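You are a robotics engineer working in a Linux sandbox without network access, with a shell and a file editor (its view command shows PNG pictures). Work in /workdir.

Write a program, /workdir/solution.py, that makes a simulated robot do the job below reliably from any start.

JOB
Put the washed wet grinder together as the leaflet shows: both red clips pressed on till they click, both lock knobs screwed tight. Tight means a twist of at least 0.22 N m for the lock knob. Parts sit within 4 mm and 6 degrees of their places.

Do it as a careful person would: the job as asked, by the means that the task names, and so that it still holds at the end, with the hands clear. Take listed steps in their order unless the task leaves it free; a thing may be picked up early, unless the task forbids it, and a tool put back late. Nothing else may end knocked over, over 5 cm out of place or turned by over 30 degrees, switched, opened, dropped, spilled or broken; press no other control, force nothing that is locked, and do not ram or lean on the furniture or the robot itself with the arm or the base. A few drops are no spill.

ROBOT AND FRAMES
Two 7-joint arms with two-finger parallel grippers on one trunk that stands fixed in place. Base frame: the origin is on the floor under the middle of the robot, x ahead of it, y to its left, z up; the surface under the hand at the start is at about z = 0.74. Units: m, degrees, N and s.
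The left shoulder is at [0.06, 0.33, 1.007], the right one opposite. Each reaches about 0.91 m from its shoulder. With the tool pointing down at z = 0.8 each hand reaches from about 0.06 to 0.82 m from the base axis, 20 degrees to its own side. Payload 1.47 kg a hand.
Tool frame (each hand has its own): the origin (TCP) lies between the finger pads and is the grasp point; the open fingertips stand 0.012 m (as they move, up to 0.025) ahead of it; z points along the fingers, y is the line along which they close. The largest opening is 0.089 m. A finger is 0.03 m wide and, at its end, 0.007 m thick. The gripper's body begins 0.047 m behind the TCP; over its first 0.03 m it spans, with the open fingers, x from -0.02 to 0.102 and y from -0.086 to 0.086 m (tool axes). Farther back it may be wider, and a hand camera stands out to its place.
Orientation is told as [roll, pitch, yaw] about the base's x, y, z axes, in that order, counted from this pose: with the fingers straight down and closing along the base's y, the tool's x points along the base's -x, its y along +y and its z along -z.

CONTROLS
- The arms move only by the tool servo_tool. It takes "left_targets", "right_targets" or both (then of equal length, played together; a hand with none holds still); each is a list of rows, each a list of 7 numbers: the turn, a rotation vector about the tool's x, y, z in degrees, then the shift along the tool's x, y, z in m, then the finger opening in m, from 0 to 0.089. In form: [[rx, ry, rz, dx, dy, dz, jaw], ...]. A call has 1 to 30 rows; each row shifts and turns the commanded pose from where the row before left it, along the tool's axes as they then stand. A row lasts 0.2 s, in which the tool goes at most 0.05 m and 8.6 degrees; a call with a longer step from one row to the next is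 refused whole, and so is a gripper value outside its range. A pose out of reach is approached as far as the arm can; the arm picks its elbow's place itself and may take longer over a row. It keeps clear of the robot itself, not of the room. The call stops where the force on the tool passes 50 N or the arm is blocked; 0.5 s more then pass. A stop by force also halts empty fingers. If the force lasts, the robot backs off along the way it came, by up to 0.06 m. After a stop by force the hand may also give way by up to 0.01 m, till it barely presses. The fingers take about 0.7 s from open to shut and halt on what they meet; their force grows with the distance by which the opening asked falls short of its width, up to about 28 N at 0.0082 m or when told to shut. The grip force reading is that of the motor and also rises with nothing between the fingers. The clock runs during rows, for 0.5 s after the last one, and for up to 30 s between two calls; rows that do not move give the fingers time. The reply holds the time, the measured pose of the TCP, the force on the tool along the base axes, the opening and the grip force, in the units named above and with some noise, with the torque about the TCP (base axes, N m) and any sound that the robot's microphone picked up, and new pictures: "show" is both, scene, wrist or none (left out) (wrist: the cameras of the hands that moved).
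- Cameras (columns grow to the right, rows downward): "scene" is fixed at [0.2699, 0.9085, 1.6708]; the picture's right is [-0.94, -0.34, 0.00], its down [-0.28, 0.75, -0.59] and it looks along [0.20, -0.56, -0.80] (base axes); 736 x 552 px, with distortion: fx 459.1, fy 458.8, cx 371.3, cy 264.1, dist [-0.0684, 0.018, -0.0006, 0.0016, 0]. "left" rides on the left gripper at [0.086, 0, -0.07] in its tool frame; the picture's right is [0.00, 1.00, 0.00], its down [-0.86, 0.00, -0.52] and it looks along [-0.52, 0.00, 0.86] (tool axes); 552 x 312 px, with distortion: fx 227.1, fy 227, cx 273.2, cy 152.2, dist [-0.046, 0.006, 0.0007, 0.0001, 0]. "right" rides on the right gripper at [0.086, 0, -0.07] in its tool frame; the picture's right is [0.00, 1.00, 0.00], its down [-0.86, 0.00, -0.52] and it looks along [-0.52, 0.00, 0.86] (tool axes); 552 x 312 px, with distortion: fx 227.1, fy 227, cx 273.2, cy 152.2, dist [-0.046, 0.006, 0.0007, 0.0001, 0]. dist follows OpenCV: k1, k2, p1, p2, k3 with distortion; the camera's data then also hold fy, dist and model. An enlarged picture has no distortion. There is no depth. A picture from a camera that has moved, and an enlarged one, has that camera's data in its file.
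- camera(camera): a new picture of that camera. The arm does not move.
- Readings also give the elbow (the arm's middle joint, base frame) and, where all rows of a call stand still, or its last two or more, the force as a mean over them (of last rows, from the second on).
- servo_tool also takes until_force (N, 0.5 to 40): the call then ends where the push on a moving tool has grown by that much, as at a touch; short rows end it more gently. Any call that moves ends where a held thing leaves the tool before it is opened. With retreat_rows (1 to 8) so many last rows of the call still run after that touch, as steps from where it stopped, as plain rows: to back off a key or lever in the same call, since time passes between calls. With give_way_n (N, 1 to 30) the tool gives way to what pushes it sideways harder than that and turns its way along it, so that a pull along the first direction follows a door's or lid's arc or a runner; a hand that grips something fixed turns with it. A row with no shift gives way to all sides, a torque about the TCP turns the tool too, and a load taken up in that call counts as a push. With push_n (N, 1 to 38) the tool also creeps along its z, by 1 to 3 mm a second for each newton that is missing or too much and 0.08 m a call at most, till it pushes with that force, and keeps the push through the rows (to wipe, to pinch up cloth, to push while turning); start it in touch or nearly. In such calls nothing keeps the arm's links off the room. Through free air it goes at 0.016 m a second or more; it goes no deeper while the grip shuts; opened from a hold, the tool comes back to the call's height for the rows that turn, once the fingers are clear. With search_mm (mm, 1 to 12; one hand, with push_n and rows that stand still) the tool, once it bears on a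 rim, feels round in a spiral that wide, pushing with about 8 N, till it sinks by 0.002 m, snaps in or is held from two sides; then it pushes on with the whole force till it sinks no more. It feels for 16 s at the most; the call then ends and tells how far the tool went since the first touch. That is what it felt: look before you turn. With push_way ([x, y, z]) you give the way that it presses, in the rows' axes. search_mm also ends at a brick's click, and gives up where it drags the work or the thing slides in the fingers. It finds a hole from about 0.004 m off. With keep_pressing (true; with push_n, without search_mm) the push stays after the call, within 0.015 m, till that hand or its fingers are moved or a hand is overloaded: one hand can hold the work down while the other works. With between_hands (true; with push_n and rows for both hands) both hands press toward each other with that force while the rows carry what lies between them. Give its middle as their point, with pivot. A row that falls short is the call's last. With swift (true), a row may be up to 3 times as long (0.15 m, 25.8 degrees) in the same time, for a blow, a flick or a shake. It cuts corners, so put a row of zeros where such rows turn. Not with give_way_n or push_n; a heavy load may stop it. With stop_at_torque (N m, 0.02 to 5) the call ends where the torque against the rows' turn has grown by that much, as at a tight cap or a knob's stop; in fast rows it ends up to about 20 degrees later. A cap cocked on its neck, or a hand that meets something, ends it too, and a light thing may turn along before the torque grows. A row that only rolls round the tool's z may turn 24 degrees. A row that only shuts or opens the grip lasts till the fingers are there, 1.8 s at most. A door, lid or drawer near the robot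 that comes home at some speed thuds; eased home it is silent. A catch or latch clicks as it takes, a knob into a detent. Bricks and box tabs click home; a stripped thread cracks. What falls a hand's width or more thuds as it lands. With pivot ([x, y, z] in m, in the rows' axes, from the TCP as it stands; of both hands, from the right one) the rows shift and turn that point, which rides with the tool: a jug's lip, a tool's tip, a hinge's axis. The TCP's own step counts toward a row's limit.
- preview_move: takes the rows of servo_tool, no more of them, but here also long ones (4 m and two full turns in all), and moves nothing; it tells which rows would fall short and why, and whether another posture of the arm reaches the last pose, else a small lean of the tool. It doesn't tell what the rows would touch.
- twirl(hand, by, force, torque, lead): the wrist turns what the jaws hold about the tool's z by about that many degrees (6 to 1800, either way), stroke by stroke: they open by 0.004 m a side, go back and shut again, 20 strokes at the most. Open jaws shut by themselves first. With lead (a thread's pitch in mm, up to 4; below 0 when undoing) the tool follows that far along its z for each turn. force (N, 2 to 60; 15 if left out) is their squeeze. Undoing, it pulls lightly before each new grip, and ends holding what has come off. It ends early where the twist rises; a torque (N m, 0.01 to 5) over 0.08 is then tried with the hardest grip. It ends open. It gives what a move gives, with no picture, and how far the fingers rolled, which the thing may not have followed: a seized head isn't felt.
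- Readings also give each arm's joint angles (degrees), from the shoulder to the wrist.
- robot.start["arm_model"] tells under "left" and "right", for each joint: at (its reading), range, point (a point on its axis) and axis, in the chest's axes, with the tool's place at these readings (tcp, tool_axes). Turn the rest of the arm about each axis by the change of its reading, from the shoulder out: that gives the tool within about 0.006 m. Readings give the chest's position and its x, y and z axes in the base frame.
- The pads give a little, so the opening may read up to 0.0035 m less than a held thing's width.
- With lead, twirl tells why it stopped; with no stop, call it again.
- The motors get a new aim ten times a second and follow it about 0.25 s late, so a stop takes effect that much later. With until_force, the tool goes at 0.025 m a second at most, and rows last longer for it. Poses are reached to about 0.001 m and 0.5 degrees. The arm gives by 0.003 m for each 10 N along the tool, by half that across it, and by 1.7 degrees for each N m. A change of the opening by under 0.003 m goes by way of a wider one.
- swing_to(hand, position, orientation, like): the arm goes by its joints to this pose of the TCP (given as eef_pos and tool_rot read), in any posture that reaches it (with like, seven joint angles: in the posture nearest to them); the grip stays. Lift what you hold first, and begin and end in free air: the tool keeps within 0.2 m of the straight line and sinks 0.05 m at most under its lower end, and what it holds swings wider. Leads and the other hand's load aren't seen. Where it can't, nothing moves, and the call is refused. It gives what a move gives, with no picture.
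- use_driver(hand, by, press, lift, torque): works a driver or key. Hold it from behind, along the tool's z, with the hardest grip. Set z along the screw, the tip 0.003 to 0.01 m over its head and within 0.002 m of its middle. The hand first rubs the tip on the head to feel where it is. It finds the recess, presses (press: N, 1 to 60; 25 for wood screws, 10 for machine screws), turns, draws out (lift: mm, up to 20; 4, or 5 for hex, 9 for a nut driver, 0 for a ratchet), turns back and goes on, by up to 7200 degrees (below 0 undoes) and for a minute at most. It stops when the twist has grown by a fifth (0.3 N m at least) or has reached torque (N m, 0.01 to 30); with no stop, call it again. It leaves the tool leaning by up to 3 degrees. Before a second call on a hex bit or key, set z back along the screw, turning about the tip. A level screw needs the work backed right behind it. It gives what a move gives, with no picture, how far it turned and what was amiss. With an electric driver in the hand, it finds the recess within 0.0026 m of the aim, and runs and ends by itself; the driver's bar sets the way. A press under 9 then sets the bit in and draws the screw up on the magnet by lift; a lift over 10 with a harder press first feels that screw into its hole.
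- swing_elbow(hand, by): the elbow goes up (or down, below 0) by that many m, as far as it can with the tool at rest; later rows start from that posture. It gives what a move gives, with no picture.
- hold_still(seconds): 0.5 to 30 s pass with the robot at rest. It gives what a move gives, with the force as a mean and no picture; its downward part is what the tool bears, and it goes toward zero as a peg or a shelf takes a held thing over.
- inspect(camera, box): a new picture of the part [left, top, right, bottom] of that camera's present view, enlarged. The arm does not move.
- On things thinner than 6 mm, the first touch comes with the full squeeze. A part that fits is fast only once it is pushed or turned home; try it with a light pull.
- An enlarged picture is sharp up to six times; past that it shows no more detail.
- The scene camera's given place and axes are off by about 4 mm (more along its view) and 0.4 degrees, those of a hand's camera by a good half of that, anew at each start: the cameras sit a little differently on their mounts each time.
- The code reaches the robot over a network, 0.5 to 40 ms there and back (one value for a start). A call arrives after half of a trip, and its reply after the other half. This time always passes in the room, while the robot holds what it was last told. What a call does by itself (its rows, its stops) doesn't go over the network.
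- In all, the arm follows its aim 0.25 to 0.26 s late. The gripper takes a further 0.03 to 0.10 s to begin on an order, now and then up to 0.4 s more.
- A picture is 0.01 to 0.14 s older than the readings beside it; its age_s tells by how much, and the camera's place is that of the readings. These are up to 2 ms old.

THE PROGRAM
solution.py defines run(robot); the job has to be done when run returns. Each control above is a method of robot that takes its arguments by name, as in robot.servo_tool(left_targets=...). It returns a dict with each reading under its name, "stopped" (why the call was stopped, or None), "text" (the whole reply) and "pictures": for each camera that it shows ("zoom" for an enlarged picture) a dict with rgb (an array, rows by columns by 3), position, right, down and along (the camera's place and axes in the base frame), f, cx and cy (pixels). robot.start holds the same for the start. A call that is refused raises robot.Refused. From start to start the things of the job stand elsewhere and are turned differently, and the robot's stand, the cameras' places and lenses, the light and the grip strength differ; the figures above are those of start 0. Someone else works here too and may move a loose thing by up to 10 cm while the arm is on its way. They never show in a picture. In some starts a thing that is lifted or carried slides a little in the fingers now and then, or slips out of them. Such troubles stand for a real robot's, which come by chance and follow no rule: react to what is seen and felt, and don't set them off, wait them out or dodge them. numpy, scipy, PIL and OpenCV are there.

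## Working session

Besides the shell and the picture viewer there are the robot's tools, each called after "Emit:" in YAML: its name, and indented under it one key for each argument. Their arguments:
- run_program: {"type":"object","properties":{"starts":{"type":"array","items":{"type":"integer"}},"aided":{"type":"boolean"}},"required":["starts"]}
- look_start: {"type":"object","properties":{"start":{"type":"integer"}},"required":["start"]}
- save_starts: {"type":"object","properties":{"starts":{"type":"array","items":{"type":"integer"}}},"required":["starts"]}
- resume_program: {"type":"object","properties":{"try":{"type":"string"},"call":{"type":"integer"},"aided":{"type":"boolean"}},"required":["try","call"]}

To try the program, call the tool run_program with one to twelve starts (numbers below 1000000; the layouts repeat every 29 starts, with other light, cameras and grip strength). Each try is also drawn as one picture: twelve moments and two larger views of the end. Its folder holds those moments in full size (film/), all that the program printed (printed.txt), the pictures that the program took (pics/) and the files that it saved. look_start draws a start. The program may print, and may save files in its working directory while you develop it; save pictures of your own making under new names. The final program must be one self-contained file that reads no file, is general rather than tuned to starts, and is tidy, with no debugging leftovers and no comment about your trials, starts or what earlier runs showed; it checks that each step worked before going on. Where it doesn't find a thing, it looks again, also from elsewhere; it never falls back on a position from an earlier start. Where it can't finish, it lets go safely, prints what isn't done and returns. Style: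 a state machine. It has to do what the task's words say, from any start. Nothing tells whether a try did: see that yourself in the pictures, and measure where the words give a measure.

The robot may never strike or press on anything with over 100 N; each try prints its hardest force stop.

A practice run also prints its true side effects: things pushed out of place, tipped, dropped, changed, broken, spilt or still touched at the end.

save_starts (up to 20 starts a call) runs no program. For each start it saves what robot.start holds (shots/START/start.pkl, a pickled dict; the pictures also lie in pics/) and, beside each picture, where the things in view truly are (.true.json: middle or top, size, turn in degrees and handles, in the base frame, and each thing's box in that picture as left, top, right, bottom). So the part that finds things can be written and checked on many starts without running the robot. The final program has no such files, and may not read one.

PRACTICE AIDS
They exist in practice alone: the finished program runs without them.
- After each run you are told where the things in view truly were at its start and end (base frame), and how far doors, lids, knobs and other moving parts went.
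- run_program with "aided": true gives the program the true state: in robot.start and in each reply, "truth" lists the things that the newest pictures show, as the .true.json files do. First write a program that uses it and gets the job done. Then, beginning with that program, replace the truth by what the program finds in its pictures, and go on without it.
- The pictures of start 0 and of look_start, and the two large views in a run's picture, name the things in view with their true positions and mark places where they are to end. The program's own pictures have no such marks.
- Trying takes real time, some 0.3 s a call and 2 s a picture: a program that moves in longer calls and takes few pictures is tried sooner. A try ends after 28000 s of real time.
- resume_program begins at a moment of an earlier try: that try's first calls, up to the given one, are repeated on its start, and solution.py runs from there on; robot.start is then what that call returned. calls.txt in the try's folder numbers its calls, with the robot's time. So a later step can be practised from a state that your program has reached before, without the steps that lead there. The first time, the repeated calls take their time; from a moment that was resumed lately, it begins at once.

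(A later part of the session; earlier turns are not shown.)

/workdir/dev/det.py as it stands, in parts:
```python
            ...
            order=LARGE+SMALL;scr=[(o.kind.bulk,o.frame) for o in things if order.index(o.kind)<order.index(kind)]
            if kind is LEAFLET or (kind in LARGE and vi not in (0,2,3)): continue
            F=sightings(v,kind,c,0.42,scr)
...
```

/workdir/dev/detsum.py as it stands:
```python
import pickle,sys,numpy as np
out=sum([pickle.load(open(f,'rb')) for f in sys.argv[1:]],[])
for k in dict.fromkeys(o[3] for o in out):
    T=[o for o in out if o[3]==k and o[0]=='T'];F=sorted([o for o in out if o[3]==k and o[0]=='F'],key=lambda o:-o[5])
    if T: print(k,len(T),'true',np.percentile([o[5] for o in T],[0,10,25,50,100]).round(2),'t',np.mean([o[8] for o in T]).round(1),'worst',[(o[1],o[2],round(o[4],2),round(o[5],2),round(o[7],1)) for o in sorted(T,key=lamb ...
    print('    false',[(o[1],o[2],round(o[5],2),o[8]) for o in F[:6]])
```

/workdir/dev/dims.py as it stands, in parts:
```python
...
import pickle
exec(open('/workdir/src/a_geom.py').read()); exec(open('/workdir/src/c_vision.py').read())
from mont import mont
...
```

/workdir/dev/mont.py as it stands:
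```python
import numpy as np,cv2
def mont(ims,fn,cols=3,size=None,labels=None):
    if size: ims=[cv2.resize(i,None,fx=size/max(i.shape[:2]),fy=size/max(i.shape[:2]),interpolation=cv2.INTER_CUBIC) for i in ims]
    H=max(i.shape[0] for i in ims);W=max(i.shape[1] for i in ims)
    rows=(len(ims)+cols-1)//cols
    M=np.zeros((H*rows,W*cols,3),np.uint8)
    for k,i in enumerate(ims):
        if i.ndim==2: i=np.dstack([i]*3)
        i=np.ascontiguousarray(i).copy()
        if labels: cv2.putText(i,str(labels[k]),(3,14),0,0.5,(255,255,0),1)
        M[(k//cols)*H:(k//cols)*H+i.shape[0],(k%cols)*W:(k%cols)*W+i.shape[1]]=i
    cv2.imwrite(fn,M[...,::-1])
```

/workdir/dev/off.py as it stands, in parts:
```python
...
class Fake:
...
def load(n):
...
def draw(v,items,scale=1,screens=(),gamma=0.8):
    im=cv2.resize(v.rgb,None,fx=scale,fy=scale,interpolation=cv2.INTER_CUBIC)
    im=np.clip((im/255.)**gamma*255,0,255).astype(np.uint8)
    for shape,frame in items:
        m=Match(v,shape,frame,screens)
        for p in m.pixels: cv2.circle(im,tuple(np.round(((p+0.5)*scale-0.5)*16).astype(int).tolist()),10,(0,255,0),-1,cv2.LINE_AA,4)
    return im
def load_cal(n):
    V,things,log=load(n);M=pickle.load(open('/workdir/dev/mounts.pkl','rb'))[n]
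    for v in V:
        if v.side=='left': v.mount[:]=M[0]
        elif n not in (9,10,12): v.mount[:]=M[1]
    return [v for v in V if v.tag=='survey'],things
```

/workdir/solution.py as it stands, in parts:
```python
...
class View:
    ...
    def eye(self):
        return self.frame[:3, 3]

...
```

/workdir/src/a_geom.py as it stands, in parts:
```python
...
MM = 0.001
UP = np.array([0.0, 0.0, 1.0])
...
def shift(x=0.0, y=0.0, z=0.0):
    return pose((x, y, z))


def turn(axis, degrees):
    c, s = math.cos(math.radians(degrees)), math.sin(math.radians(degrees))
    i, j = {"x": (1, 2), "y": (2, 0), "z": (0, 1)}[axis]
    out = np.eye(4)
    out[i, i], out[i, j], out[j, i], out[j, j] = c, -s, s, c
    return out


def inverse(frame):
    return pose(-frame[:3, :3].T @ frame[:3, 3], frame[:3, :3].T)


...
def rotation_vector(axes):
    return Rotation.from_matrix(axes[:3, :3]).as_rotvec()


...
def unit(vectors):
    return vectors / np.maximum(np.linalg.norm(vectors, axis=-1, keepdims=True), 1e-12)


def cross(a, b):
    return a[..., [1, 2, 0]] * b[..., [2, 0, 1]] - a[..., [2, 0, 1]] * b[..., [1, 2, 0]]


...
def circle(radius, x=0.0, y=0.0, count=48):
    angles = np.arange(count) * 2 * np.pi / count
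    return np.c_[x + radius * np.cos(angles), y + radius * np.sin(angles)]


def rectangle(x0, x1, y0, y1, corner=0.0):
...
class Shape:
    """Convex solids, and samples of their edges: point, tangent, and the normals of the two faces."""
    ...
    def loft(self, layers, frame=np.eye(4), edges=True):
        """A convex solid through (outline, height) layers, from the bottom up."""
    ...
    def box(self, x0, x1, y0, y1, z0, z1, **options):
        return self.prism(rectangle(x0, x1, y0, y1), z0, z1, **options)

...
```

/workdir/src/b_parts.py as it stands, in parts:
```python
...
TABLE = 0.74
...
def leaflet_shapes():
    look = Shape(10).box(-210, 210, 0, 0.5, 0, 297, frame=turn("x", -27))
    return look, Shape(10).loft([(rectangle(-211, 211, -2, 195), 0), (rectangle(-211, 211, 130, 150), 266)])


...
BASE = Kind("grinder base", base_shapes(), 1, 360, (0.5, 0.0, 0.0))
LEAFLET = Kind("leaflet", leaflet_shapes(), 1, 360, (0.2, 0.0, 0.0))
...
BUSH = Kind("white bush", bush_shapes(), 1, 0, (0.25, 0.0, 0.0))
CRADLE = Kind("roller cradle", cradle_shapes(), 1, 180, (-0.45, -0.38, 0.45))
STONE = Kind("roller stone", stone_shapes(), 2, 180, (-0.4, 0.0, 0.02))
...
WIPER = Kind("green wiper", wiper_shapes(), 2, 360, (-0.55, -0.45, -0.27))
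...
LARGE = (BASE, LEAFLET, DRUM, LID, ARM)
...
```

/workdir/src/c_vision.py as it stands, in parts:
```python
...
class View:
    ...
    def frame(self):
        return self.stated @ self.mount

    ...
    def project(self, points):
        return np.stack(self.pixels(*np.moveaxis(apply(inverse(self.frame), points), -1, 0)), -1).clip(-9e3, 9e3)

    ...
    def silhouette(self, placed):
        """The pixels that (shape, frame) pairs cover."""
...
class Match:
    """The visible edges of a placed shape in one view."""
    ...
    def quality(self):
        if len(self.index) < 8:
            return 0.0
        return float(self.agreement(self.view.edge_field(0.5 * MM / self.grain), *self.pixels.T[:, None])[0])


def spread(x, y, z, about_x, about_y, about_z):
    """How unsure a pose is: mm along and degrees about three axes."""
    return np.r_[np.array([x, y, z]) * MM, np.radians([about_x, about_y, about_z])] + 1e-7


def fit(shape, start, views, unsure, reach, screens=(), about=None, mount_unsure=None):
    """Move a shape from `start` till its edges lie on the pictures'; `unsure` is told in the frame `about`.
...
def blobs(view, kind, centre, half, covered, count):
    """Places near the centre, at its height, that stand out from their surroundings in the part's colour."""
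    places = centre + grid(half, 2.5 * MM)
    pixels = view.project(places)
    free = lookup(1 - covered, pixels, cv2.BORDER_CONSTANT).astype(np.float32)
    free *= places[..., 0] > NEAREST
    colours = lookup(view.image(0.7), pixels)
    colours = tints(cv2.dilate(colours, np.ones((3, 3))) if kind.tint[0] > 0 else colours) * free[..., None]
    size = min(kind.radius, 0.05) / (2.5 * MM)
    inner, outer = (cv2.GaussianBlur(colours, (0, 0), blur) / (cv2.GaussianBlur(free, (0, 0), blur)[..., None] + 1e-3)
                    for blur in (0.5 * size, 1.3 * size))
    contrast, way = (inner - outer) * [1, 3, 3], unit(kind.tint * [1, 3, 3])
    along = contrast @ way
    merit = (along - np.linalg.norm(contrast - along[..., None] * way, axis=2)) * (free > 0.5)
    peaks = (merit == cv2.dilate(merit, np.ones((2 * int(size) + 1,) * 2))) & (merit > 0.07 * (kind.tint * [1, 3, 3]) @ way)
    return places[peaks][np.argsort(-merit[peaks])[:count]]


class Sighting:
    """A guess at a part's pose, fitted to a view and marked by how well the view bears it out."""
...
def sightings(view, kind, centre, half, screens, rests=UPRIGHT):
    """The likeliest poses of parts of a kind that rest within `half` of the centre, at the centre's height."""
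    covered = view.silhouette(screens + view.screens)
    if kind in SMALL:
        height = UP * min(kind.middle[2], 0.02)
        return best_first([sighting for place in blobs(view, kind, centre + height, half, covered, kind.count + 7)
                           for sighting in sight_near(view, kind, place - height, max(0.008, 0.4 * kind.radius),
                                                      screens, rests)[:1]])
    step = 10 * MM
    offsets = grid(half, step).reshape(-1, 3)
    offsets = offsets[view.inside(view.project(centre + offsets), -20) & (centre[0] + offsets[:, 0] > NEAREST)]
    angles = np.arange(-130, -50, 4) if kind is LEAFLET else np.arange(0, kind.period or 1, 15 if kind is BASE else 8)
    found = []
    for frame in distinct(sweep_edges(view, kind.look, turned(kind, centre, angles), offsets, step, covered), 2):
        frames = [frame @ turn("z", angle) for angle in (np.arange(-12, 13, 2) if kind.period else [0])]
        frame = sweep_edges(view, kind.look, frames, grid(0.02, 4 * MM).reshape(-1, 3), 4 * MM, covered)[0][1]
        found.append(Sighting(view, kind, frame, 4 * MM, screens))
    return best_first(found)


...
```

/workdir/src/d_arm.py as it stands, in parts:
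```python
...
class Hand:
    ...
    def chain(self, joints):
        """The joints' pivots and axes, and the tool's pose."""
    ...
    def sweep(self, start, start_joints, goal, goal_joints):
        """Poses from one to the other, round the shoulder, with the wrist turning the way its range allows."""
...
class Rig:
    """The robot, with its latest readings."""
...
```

```bash
cd /workdir; export OMP_NUM_THREADS=1 OPENBLAS_NUM_THREADS=1; python3 - <<'E'
exec(open('/workdir/dev/off.py').read())
ims=[];lab=[]
for n,vi,kind in ((0,0,STONE),(3,1,STONE),(7,1,STONE),(14,0,STONE),(1,3,WIPER),(7,3,WIPER),(3,2,BUSH),(0,2,BUSH)):
    V,things=load_cal(n);v=V[vi]
    for t in things:
        if t.kind is not kind or Match(v,kind.look,t.frame).share<0.6: continue
        s=Sighting(v,kind,t.frame,3*MM,[])
        p=v.project(t.middle).astype(int);r=24
        big=np.pad(draw(v,[(kind.look,s.frame)],4),((200,200),(200,200),(0,0)))
        raw=np.pad(draw(v,[],4),((200,200),(200,200),(0,0)))
        for im in (raw,big): ims.append(im[200+(p[1]-r)*4:200+(p[1]+r)*4,200+(p[0]-r)*4:200+(p[0]+r)*4]);lab.append(f'{n},{vi} {s.score:.2f}')
        if kind is BUSH:
            ax=v.frame[:3,2];c=v.eye+ax*(TABLE-v.eye[2])/ax[2]
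            scr=[(o.kind.bulk,o.frame) for o in things if o is not t]
            print(blobs(v,BUSH,c+UP*0.006,0.42,v.silhouette(scr+v.screens),8).round(3),t.middle,s.misfit)
mont(ims,'pics/a.png',6,labels=lab)
E
```

```text
[[ 0.291  0.073  0.746]
 [ 0.291  0.103  0.746]
 [ 0.198 -0.212  0.746]
 [ 0.198  0.146  0.746]
 [ 0.198 -0.144  0.746]
 [ 0.198 -0.192  0.746]
 [ 0.198 -0.164  0.746]
 [ 0.198  0.301  0.746]] [0.366 0.115 0.746] 0.895864165424431
[[0.19  0.329 0.746]
 [0.19  0.161 0.746]
 [0.19  0.029 0.746]
 [0.19  0.194 0.746]
 [0.19  0.109 0.746]
 [0.19  0.236 0.746]
 [0.19  0.069 0.746]
 [0.19  0.286 0.746]] [0.227 0.139 0.746] 0.8751365541158376
```

View /workdir/pics/a.png

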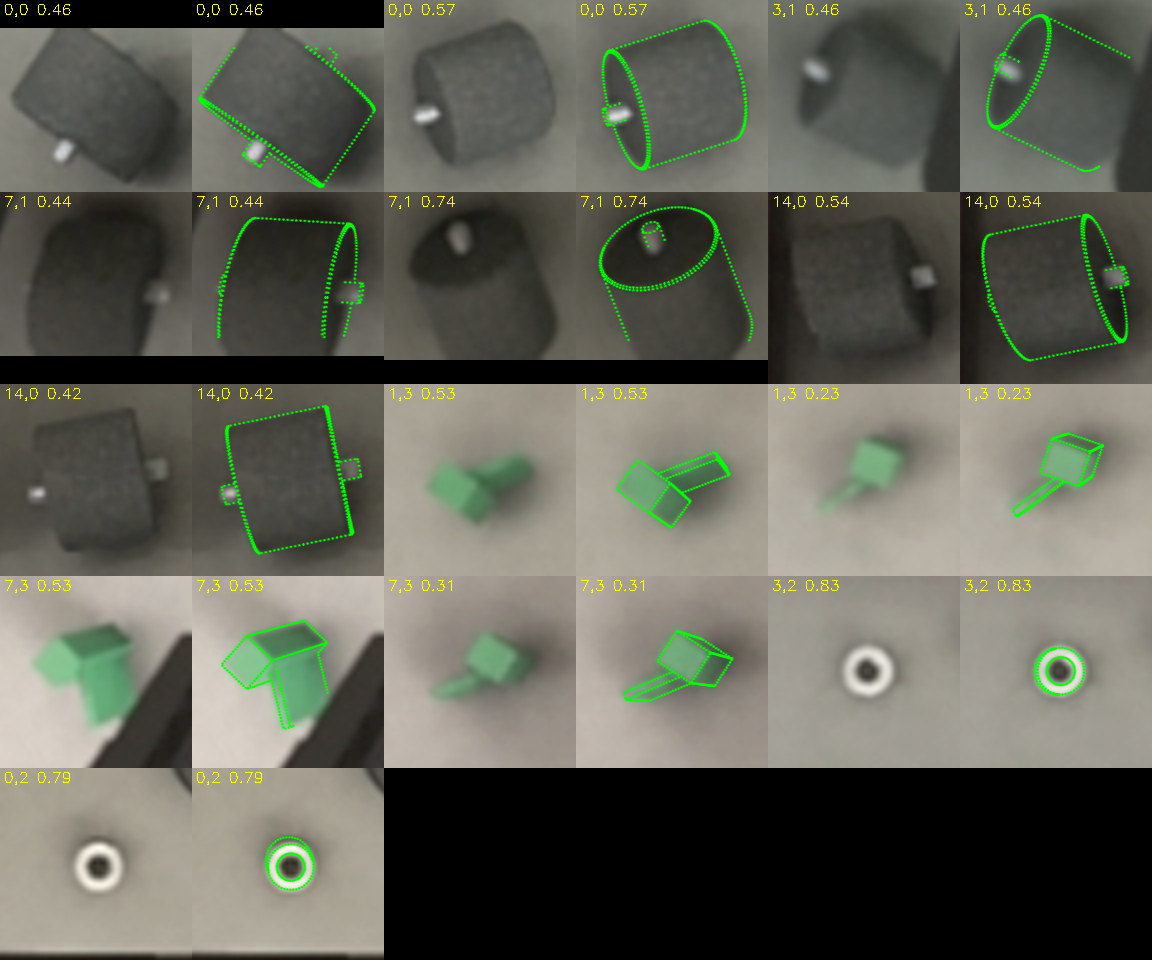

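```bash
cd /workdir; python3 - <<'E'
s=open('/workdir/src/c_vision.py').read()
old=s[s.index("    inner, outer = (cv2.GaussianBlur(colours"):s.index("    peaks = ")]
new='''    weight = cv2.GaussianBlur(free, (0, 0), 0.4 * size)
    colours = cv2.GaussianBlur(colours, (0, 0), 0.4 * size) / (weight[..., None] + 1e-3) * np.float32([1, 3, 3])
    way, merits = unit(kind.tint * [1, 3, 3]), []
    for step in np.round(circle(1.5 * size * (1.5 if kind is CRADLE else 1), count=8)).astype(int):
        contrast = colours - np.roll(colours, step, (0, 1))
        along = contrast @ way
        merit = along - 0.6 * np.linalg.norm(contrast - along[..., None] * way, axis=2)
        merits.append(np.where(np.roll(weight, step, (0, 1)) > 0.3, merit, 0.3 * (kind.tint * [1, 3, 3]) @ way))
    merit = np.sort(merits, 0)[1:4].mean(0) * (free > 0.5)
'''
s=s.replace(old,new).replace("(merit > 0.07 * (kind.tint","(merit > 0.12 * (kind.tint").replace("kind.count + 7","kind.count + 4")
open('/workdir/src/c_vision.py','w').write(s)
s=open('/workdir/dev/det.py').read()
s=s.replace("if kind is LEAFLET or (kind in LARGE and vi not in (0,2,3)): continue","if kind in LARGE: continue")
open('/workdir/dev/det.py','w').write(s)
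E
export OMP_NUM_THREADS=1 OPENBLAS_NUM_THREADS=1; time (python3 dev/det.py 0,3,7 /tmp/a.pkl & python3 dev/det.py 1,8,14 /tmp/b.pkl; wait); python3 dev/detsum.py /tmp/a.pkl /tmp/b.pkl
python3 - <<'E'
exec(open('/workdir/dev/off.py').read())
for n in range(15):
    V,things=load_cal(n);t=[t for t in things if t.kind is LEAFLET][0]
    scr=[(o.kind.bulk,o.frame) for o in things if o.kind is BASE]
    f=fit(LEAFLET.look,t.frame,V,spread(20,20,10,3,0,3),10*MM,scr,t.frame)
    d=inverse(t.frame)@f;s=Fake(n).start
    print(n,(d[:3,3]*1e3).round(1),np.degrees(rotation_vector(d)).round(1),[round(Match(v,LEAFLET.look,f,scr).quality(),2) for v in V],s['left_eef_pos'],s['right_eef_pos'])
E
```

```text
roller cradle 15 true [0.36 0.42 0.5  0.51 0.65] t 6.1 worst [(3, 2, 1.0, 0.36, 0.4), (7, 0, 0.68, 0.4, 0.7), (3, 0, 1.0, 0.45, 0.7), (8, 1, 0.97, 0.5, 0.8)]
    false [(8, 5, 0.2, 'roller cradle'), (8, 5, 0.17, 'roller cradle'), (14, 5, 0.17, 'roller cradle'), (0, 2, 0.13, '[ 0.31 -0.26]'), (3, 0, 0.13, '[0.2  0.11]'), (8, 5, 0.12, '[ 0.45 -0.15]')]
green wiper 18 true [0.25 0.37 0.43 0.52 0.68] t 1.4 worst [(1, 3, 1.0, 0.25, 1.7), (7, 3, 1.0, 0.31, 1.6), (3, 3, 1.0, 0.39, 0.5), (0, 4, 1.0, 0.41, 1.4)]
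    false [(7, 1, 0.32, '[ 0.95 -0.57]'), (14, 2, 0.25, '[ 0.42 -0.23]'), (7, 3, 0.21, '[0.15 0.48]'), (7, 1, 0.2, '[ 0.43 -0.56]'), (7, 3, 0.19, '[0.15 0.48]'), (7, 3, 0.19, '[0.15 0.48]')]
red clip 26 true [0.48 0.53 0.6  0.61 0.7 ] t 0.9 worst [(14, 2, 1.0, 0.48, 0.7), (3, 0, 1.0, 0.52, 0.8), (7, 2, 1.0, 0.53, 0.5), (1, 2, 1.0, 0.54, 0.4)]
    false [(8, 2, 0.34, '[0.32 0.1 ]'), (8, 0, 0.33, '[ 0.31 -0.1 ]'), (14, 3, 0.33, '[0.32 0.45]'), (14, 3, 0.33, '[0.31 0.81]'), (7, 3, 0.29, '[0.16 0.97]'), (14, 0, 0.29, '[ 0.32 -0.1 ]')]
black coupler 13 true [-1.   -0.65  0.78  0.81  0.83] t 1.0 worst [(8, 3, 1.0, -1, 0), (8, 4, 0.74, -1, 0), (14, 3, 1.0, 0.77, 0.6), (14, 2, 1.0, 0.78, 0.3)]
    false [(7, 2, 0.54, 'black coupler'), (8, 3, 0.46, 'black coupler'), (3, 0, 0.45, 'lock knob'), (3, 5, 0.43, 'black coupler'), (1, 0, 0.43, 'lock knob'), (3, 5, 0.43, 'black coupler')]
lock knob 25 true [0.59 0.65 0.69 0.74 0.81] t 0.5 worst [(8, 1, 0.65, 0.59, 0.5), (8, 0, 1.0, 0.63, 0.5), (1, 0, 1.0, 0.64, 0.6), (3, 1, 1.0, 0.66, 0.9)]
    false [(7, 2, 0.71, 'red clip'), (14, 0, 0.63, 'red clip'), (14, 5, 0.56, 'green wiper'), (8, 2, 0.53, 'lock knob'), (7, 1, 0.5, 'roller stone'), (14, 4, 0.5, 'green wiper')]
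roller stone 24 true [-1.   -1.   -0.02  0.47  0.77] t 2.3 worst [(0, 0, 0.82, -1, 0), (7, 1, 0.72, -1, 0), (8, 2, 1.0, -1, 0), (8, 5, 1.0, -1, 0)]
    false [(8, 1, 0.51, '[ 0.78 -0.16]'), (14, 5, 0.49, 'lock arm'), (7, 1, 0.48, 'roller stone'), (0, 0, 0.43, 'roller stone'), (7, 2, 0.42, 'roller stone'), (8, 1, 0.4, 'roller stone')]
white bush 14 true [-1.    0.61  0.69  0.75  0.84] t 0.4 worst [(1, 3, 1.0, -1, 0), (3, 0, 1.0, 0.58, 0.5), (3, 5, 0.73, 0.67, 0.6), (0, 0, 1.0, 0.69, 0.5)]
    false [(14, 0, 0.5, '[ 0.65 -0.25]'), (0, 0, 0.47, '[ 0.64 -0.21]'), (0, 0, 0.46, '[ 0.56 -0.22]'), (3, 5, 0.4, '[ 0.9  -0.04]'), (3, 5, 0.37, '[ 0.9  -0.03]'), (1, 2, 0.36, '[ 0.38 -0.08]')]
0 [-0.3  2.   4.9] [-2.4 -0.   0.4] [0.0, 0.79, 0.0, 0.0, 0.84, 0.89] [0.4628, 0.0012, 1.04] [0.4703, -0.4353, 1.0415]
1 [ 1.1  1.7 -0.2] [0.1 0.  0.2] [0.57, 0.69, 0.52, 0.64, 0.46, 0.34] [0.3851, 0.0712, 1.1405] [0.379, -0.2653, 1.0697]
2 [0.3 0.4 5.3] [-3.  -0.  -0.3] [0.0, 0.85, 0.0, 0.0, 0.89, 0.9] [0.5057, 0.0831, 1.0953] [0.3762, -0.2693, 1.1321]
3 [-0.1  2.6  5.8] [-2.2 -0.   0.4] [0.0, 0.78, 0.0, 0.0, 0.82, 0.9] [0.3706, 0.1264, 1.1337] [0.3495, -0.1762, 1.1397]
4 [0.1 2.8 5.1] [-3.1  0.   0.4] [0.0, 0.83, 0.0, 0.0, 0.86, 0.89] [0.4806, 0.1269, 1.0393] [0.4258, -0.1814, 1.0535]
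5 [-2.   0.8  4.5] [-2.7 -0.  -0. ] [0.0, 0.88, 0.0, 0.0, 0.85, 0.89] [0.449, 0.112, 1.0413] [0.3868, -0.2539, 1.0912]
6 [-0.5  0.4  5. ] [-2.6 -0.  -0.3] [0.0, 0.76, 0.0, 0.0, 0.81, 0.84] [0.3803, 0.0928, 1.0597] [0.4342, -0.2421, 1.0348]
7 [-1.3  0.1  4. ] [-3.1 -0.  -0.4] [0.0, 0.85, 0.0, 0.0, 0.89, 0.89] [0.4181, 0.199, 1.0509] [0.3653, -0.1409, 1.1419]
8 [-1.1 -0.7  5.8] [-1.6 -0.  -0.1] [0.0, 0.69, 0.0, 0.0, 0.8, 0.88] [0.3774, 0.1041, 1.0967] [0.4224, -0.2768, 1.0741]
9 [-1.3 -0.3  8.8] [-3.1  0.  -0.1] [0.0, 0.88, 0.0, 0.0, 0.87, 0.74] [0.3804, 0.0931, 1.1393] [0.419, -0.1963, 1.0474]
10 [1.2 0.8 2.5] [-3.1  0.  -0.1] [0.0, 0.9, 0.0, 0.0, 0.87, 0.79] [0.3804, 0.0929, 1.08] [0.4993, -0.3914, 1.07]
11 [0.9 0.8 7.5] [-1.6  0.  -0. ] [0.77, 0.81, 0.0, 0.79, 0.52, 0.62] [0.3906, 0.0279, 1.0829] [0.441, -0.3733, 1.0701]
12 [-1.9 -1.4  7.9] [-2.9 -0.   0.2] [0.0, 0.84, 0.0, 0.0, 0.89, 0.81] [0.4476, 0.1172, 1.0421] [0.3967, -0.2379, 1.1025]
13 [-2.4 -0.3  5.5] [-1.5 -0.  -0.2] [0.0, 0.6, 0.0, 0.0, 0.8, 0.88] [0.3736, 0.1175, 1.1414] [0.4211, -0.1921, 1.0413]
14 [-0.4  1.1  6.2] [-2.4 -0.  -0.3] [0.0, 0.88, 0.0, 0.0, 0.86, 0.89] [0.3846, 0.0729, 1.0988] [0.3263, -0.217, 1.1396]
real	3m38.597s
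user	6m56.002s
sys	0m3.227s
```

```bash
cd /workdir; python3 - <<'E'
s=open('/workdir/src/b_parts.py').read()
s=s.replace('''box(-210, 210, 0, 0.5, 0, 297, frame=turn("x", -27))''','''box(-210, 210, 0, 0.5, 0, 297, frame=shift(z=5 * MM) @ turn("x", -29.5))''')
s=s.replace('''Shape(10).loft([(rectangle(-211, 211, -2, 195), 0), (rectangle(-211, 211, 130, 150), 266)])''','''Shape(10).loft([(rectangle(-216, 216, -8, 200), 0), (rectangle(-216, 216, 130, 165), 272)])''')
open('/workdir/src/b_parts.py','w').write(s)
E
export OMP_NUM_THREADS=1 OPENBLAS_NUM_THREADS=1; python3 - <<'E'
exec(open('/workdir/dev/off.py').read())
def step(h,goal,q,pull,W):
    q=q.copy()
    for count in range(6):
        pivots, axes, tool = h.chain(q)
        error = np.r_[goal[:3, 3] - tool[:3, 3], 0.25 * cv2.Rodrigues(goal[:3, :3] @ tool[:3, :3].T)[0][:, 0]]
        J = np.c_[cross(axes, tool[:3, 3] - pivots), 0.25 * axes].T
        back = (W[:,None]*J.T) @ np.linalg.inv(J @ (W[:,None]*J.T) + 1e-5 * np.eye(6))
        p=pull(q)*(count==0)
        q+=back@error+p-back@(J@p)
    return q
mid=lambda h:h.limits.mean(1);rng=lambda h:(h.limits[:,1]-h.limits[:,0])/2
for name,mk in [('none',lambda h:(lambda q:0*q))]+[(f'mid{k}',lambda h,k=k:(lambda q:-k*(q-mid(h))/rng(h)**2)) for k in (0.1,0.3,1)]+[(f'home{k}',lambda h,k=k:(lambda q:-k*(q-h.home))) for k in (0.01,0.04)]:
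    E=[]
    for n in (0,1,2,3,4,5,6,9,10,11):
        V,things,log=load(n);rig=Rig(Fake(n));last={h.side:(h.joints,h.tool) for h in (rig.left,rig.right)}
        for side,q,tool in log:
            h=getattr(rig,side);q0,t0=last[side];p=q0
            for ps in h.sweep(t0,q0,tool,q): p=step(h,ps,p,mk(h),np.ones(7))
            E.append([np.linalg.norm(h.chain(p)[0][3]-h.chain(q)[0][3]),abs(np.degrees(p[6]-q[6]))]);last[side]=(q,tool)
    E=np.array(E);print(name,np.percentile(E[:,0],[50,90,100]).round(3),np.percentile(E[:,1],[50,90,100]).round(1))
E
```

```text
none [0.001 0.005 0.043] [0.2 0.8 8.5]
mid0.1 [0.005 0.017 0.138] [ 0.9  2.9 32.6]
mid0.3 [0.012 0.042 0.124] [ 2.1  7.1 29.2]
mid1 [0.021 0.071 0.207] [ 3.8 12.6 37. ]
home0.01 [0.003 0.018 0.138] [ 0.5  3.3 32.4]
home0.04 [0.008 0.05  0.136] [ 1.4  8.7 31.9]
```

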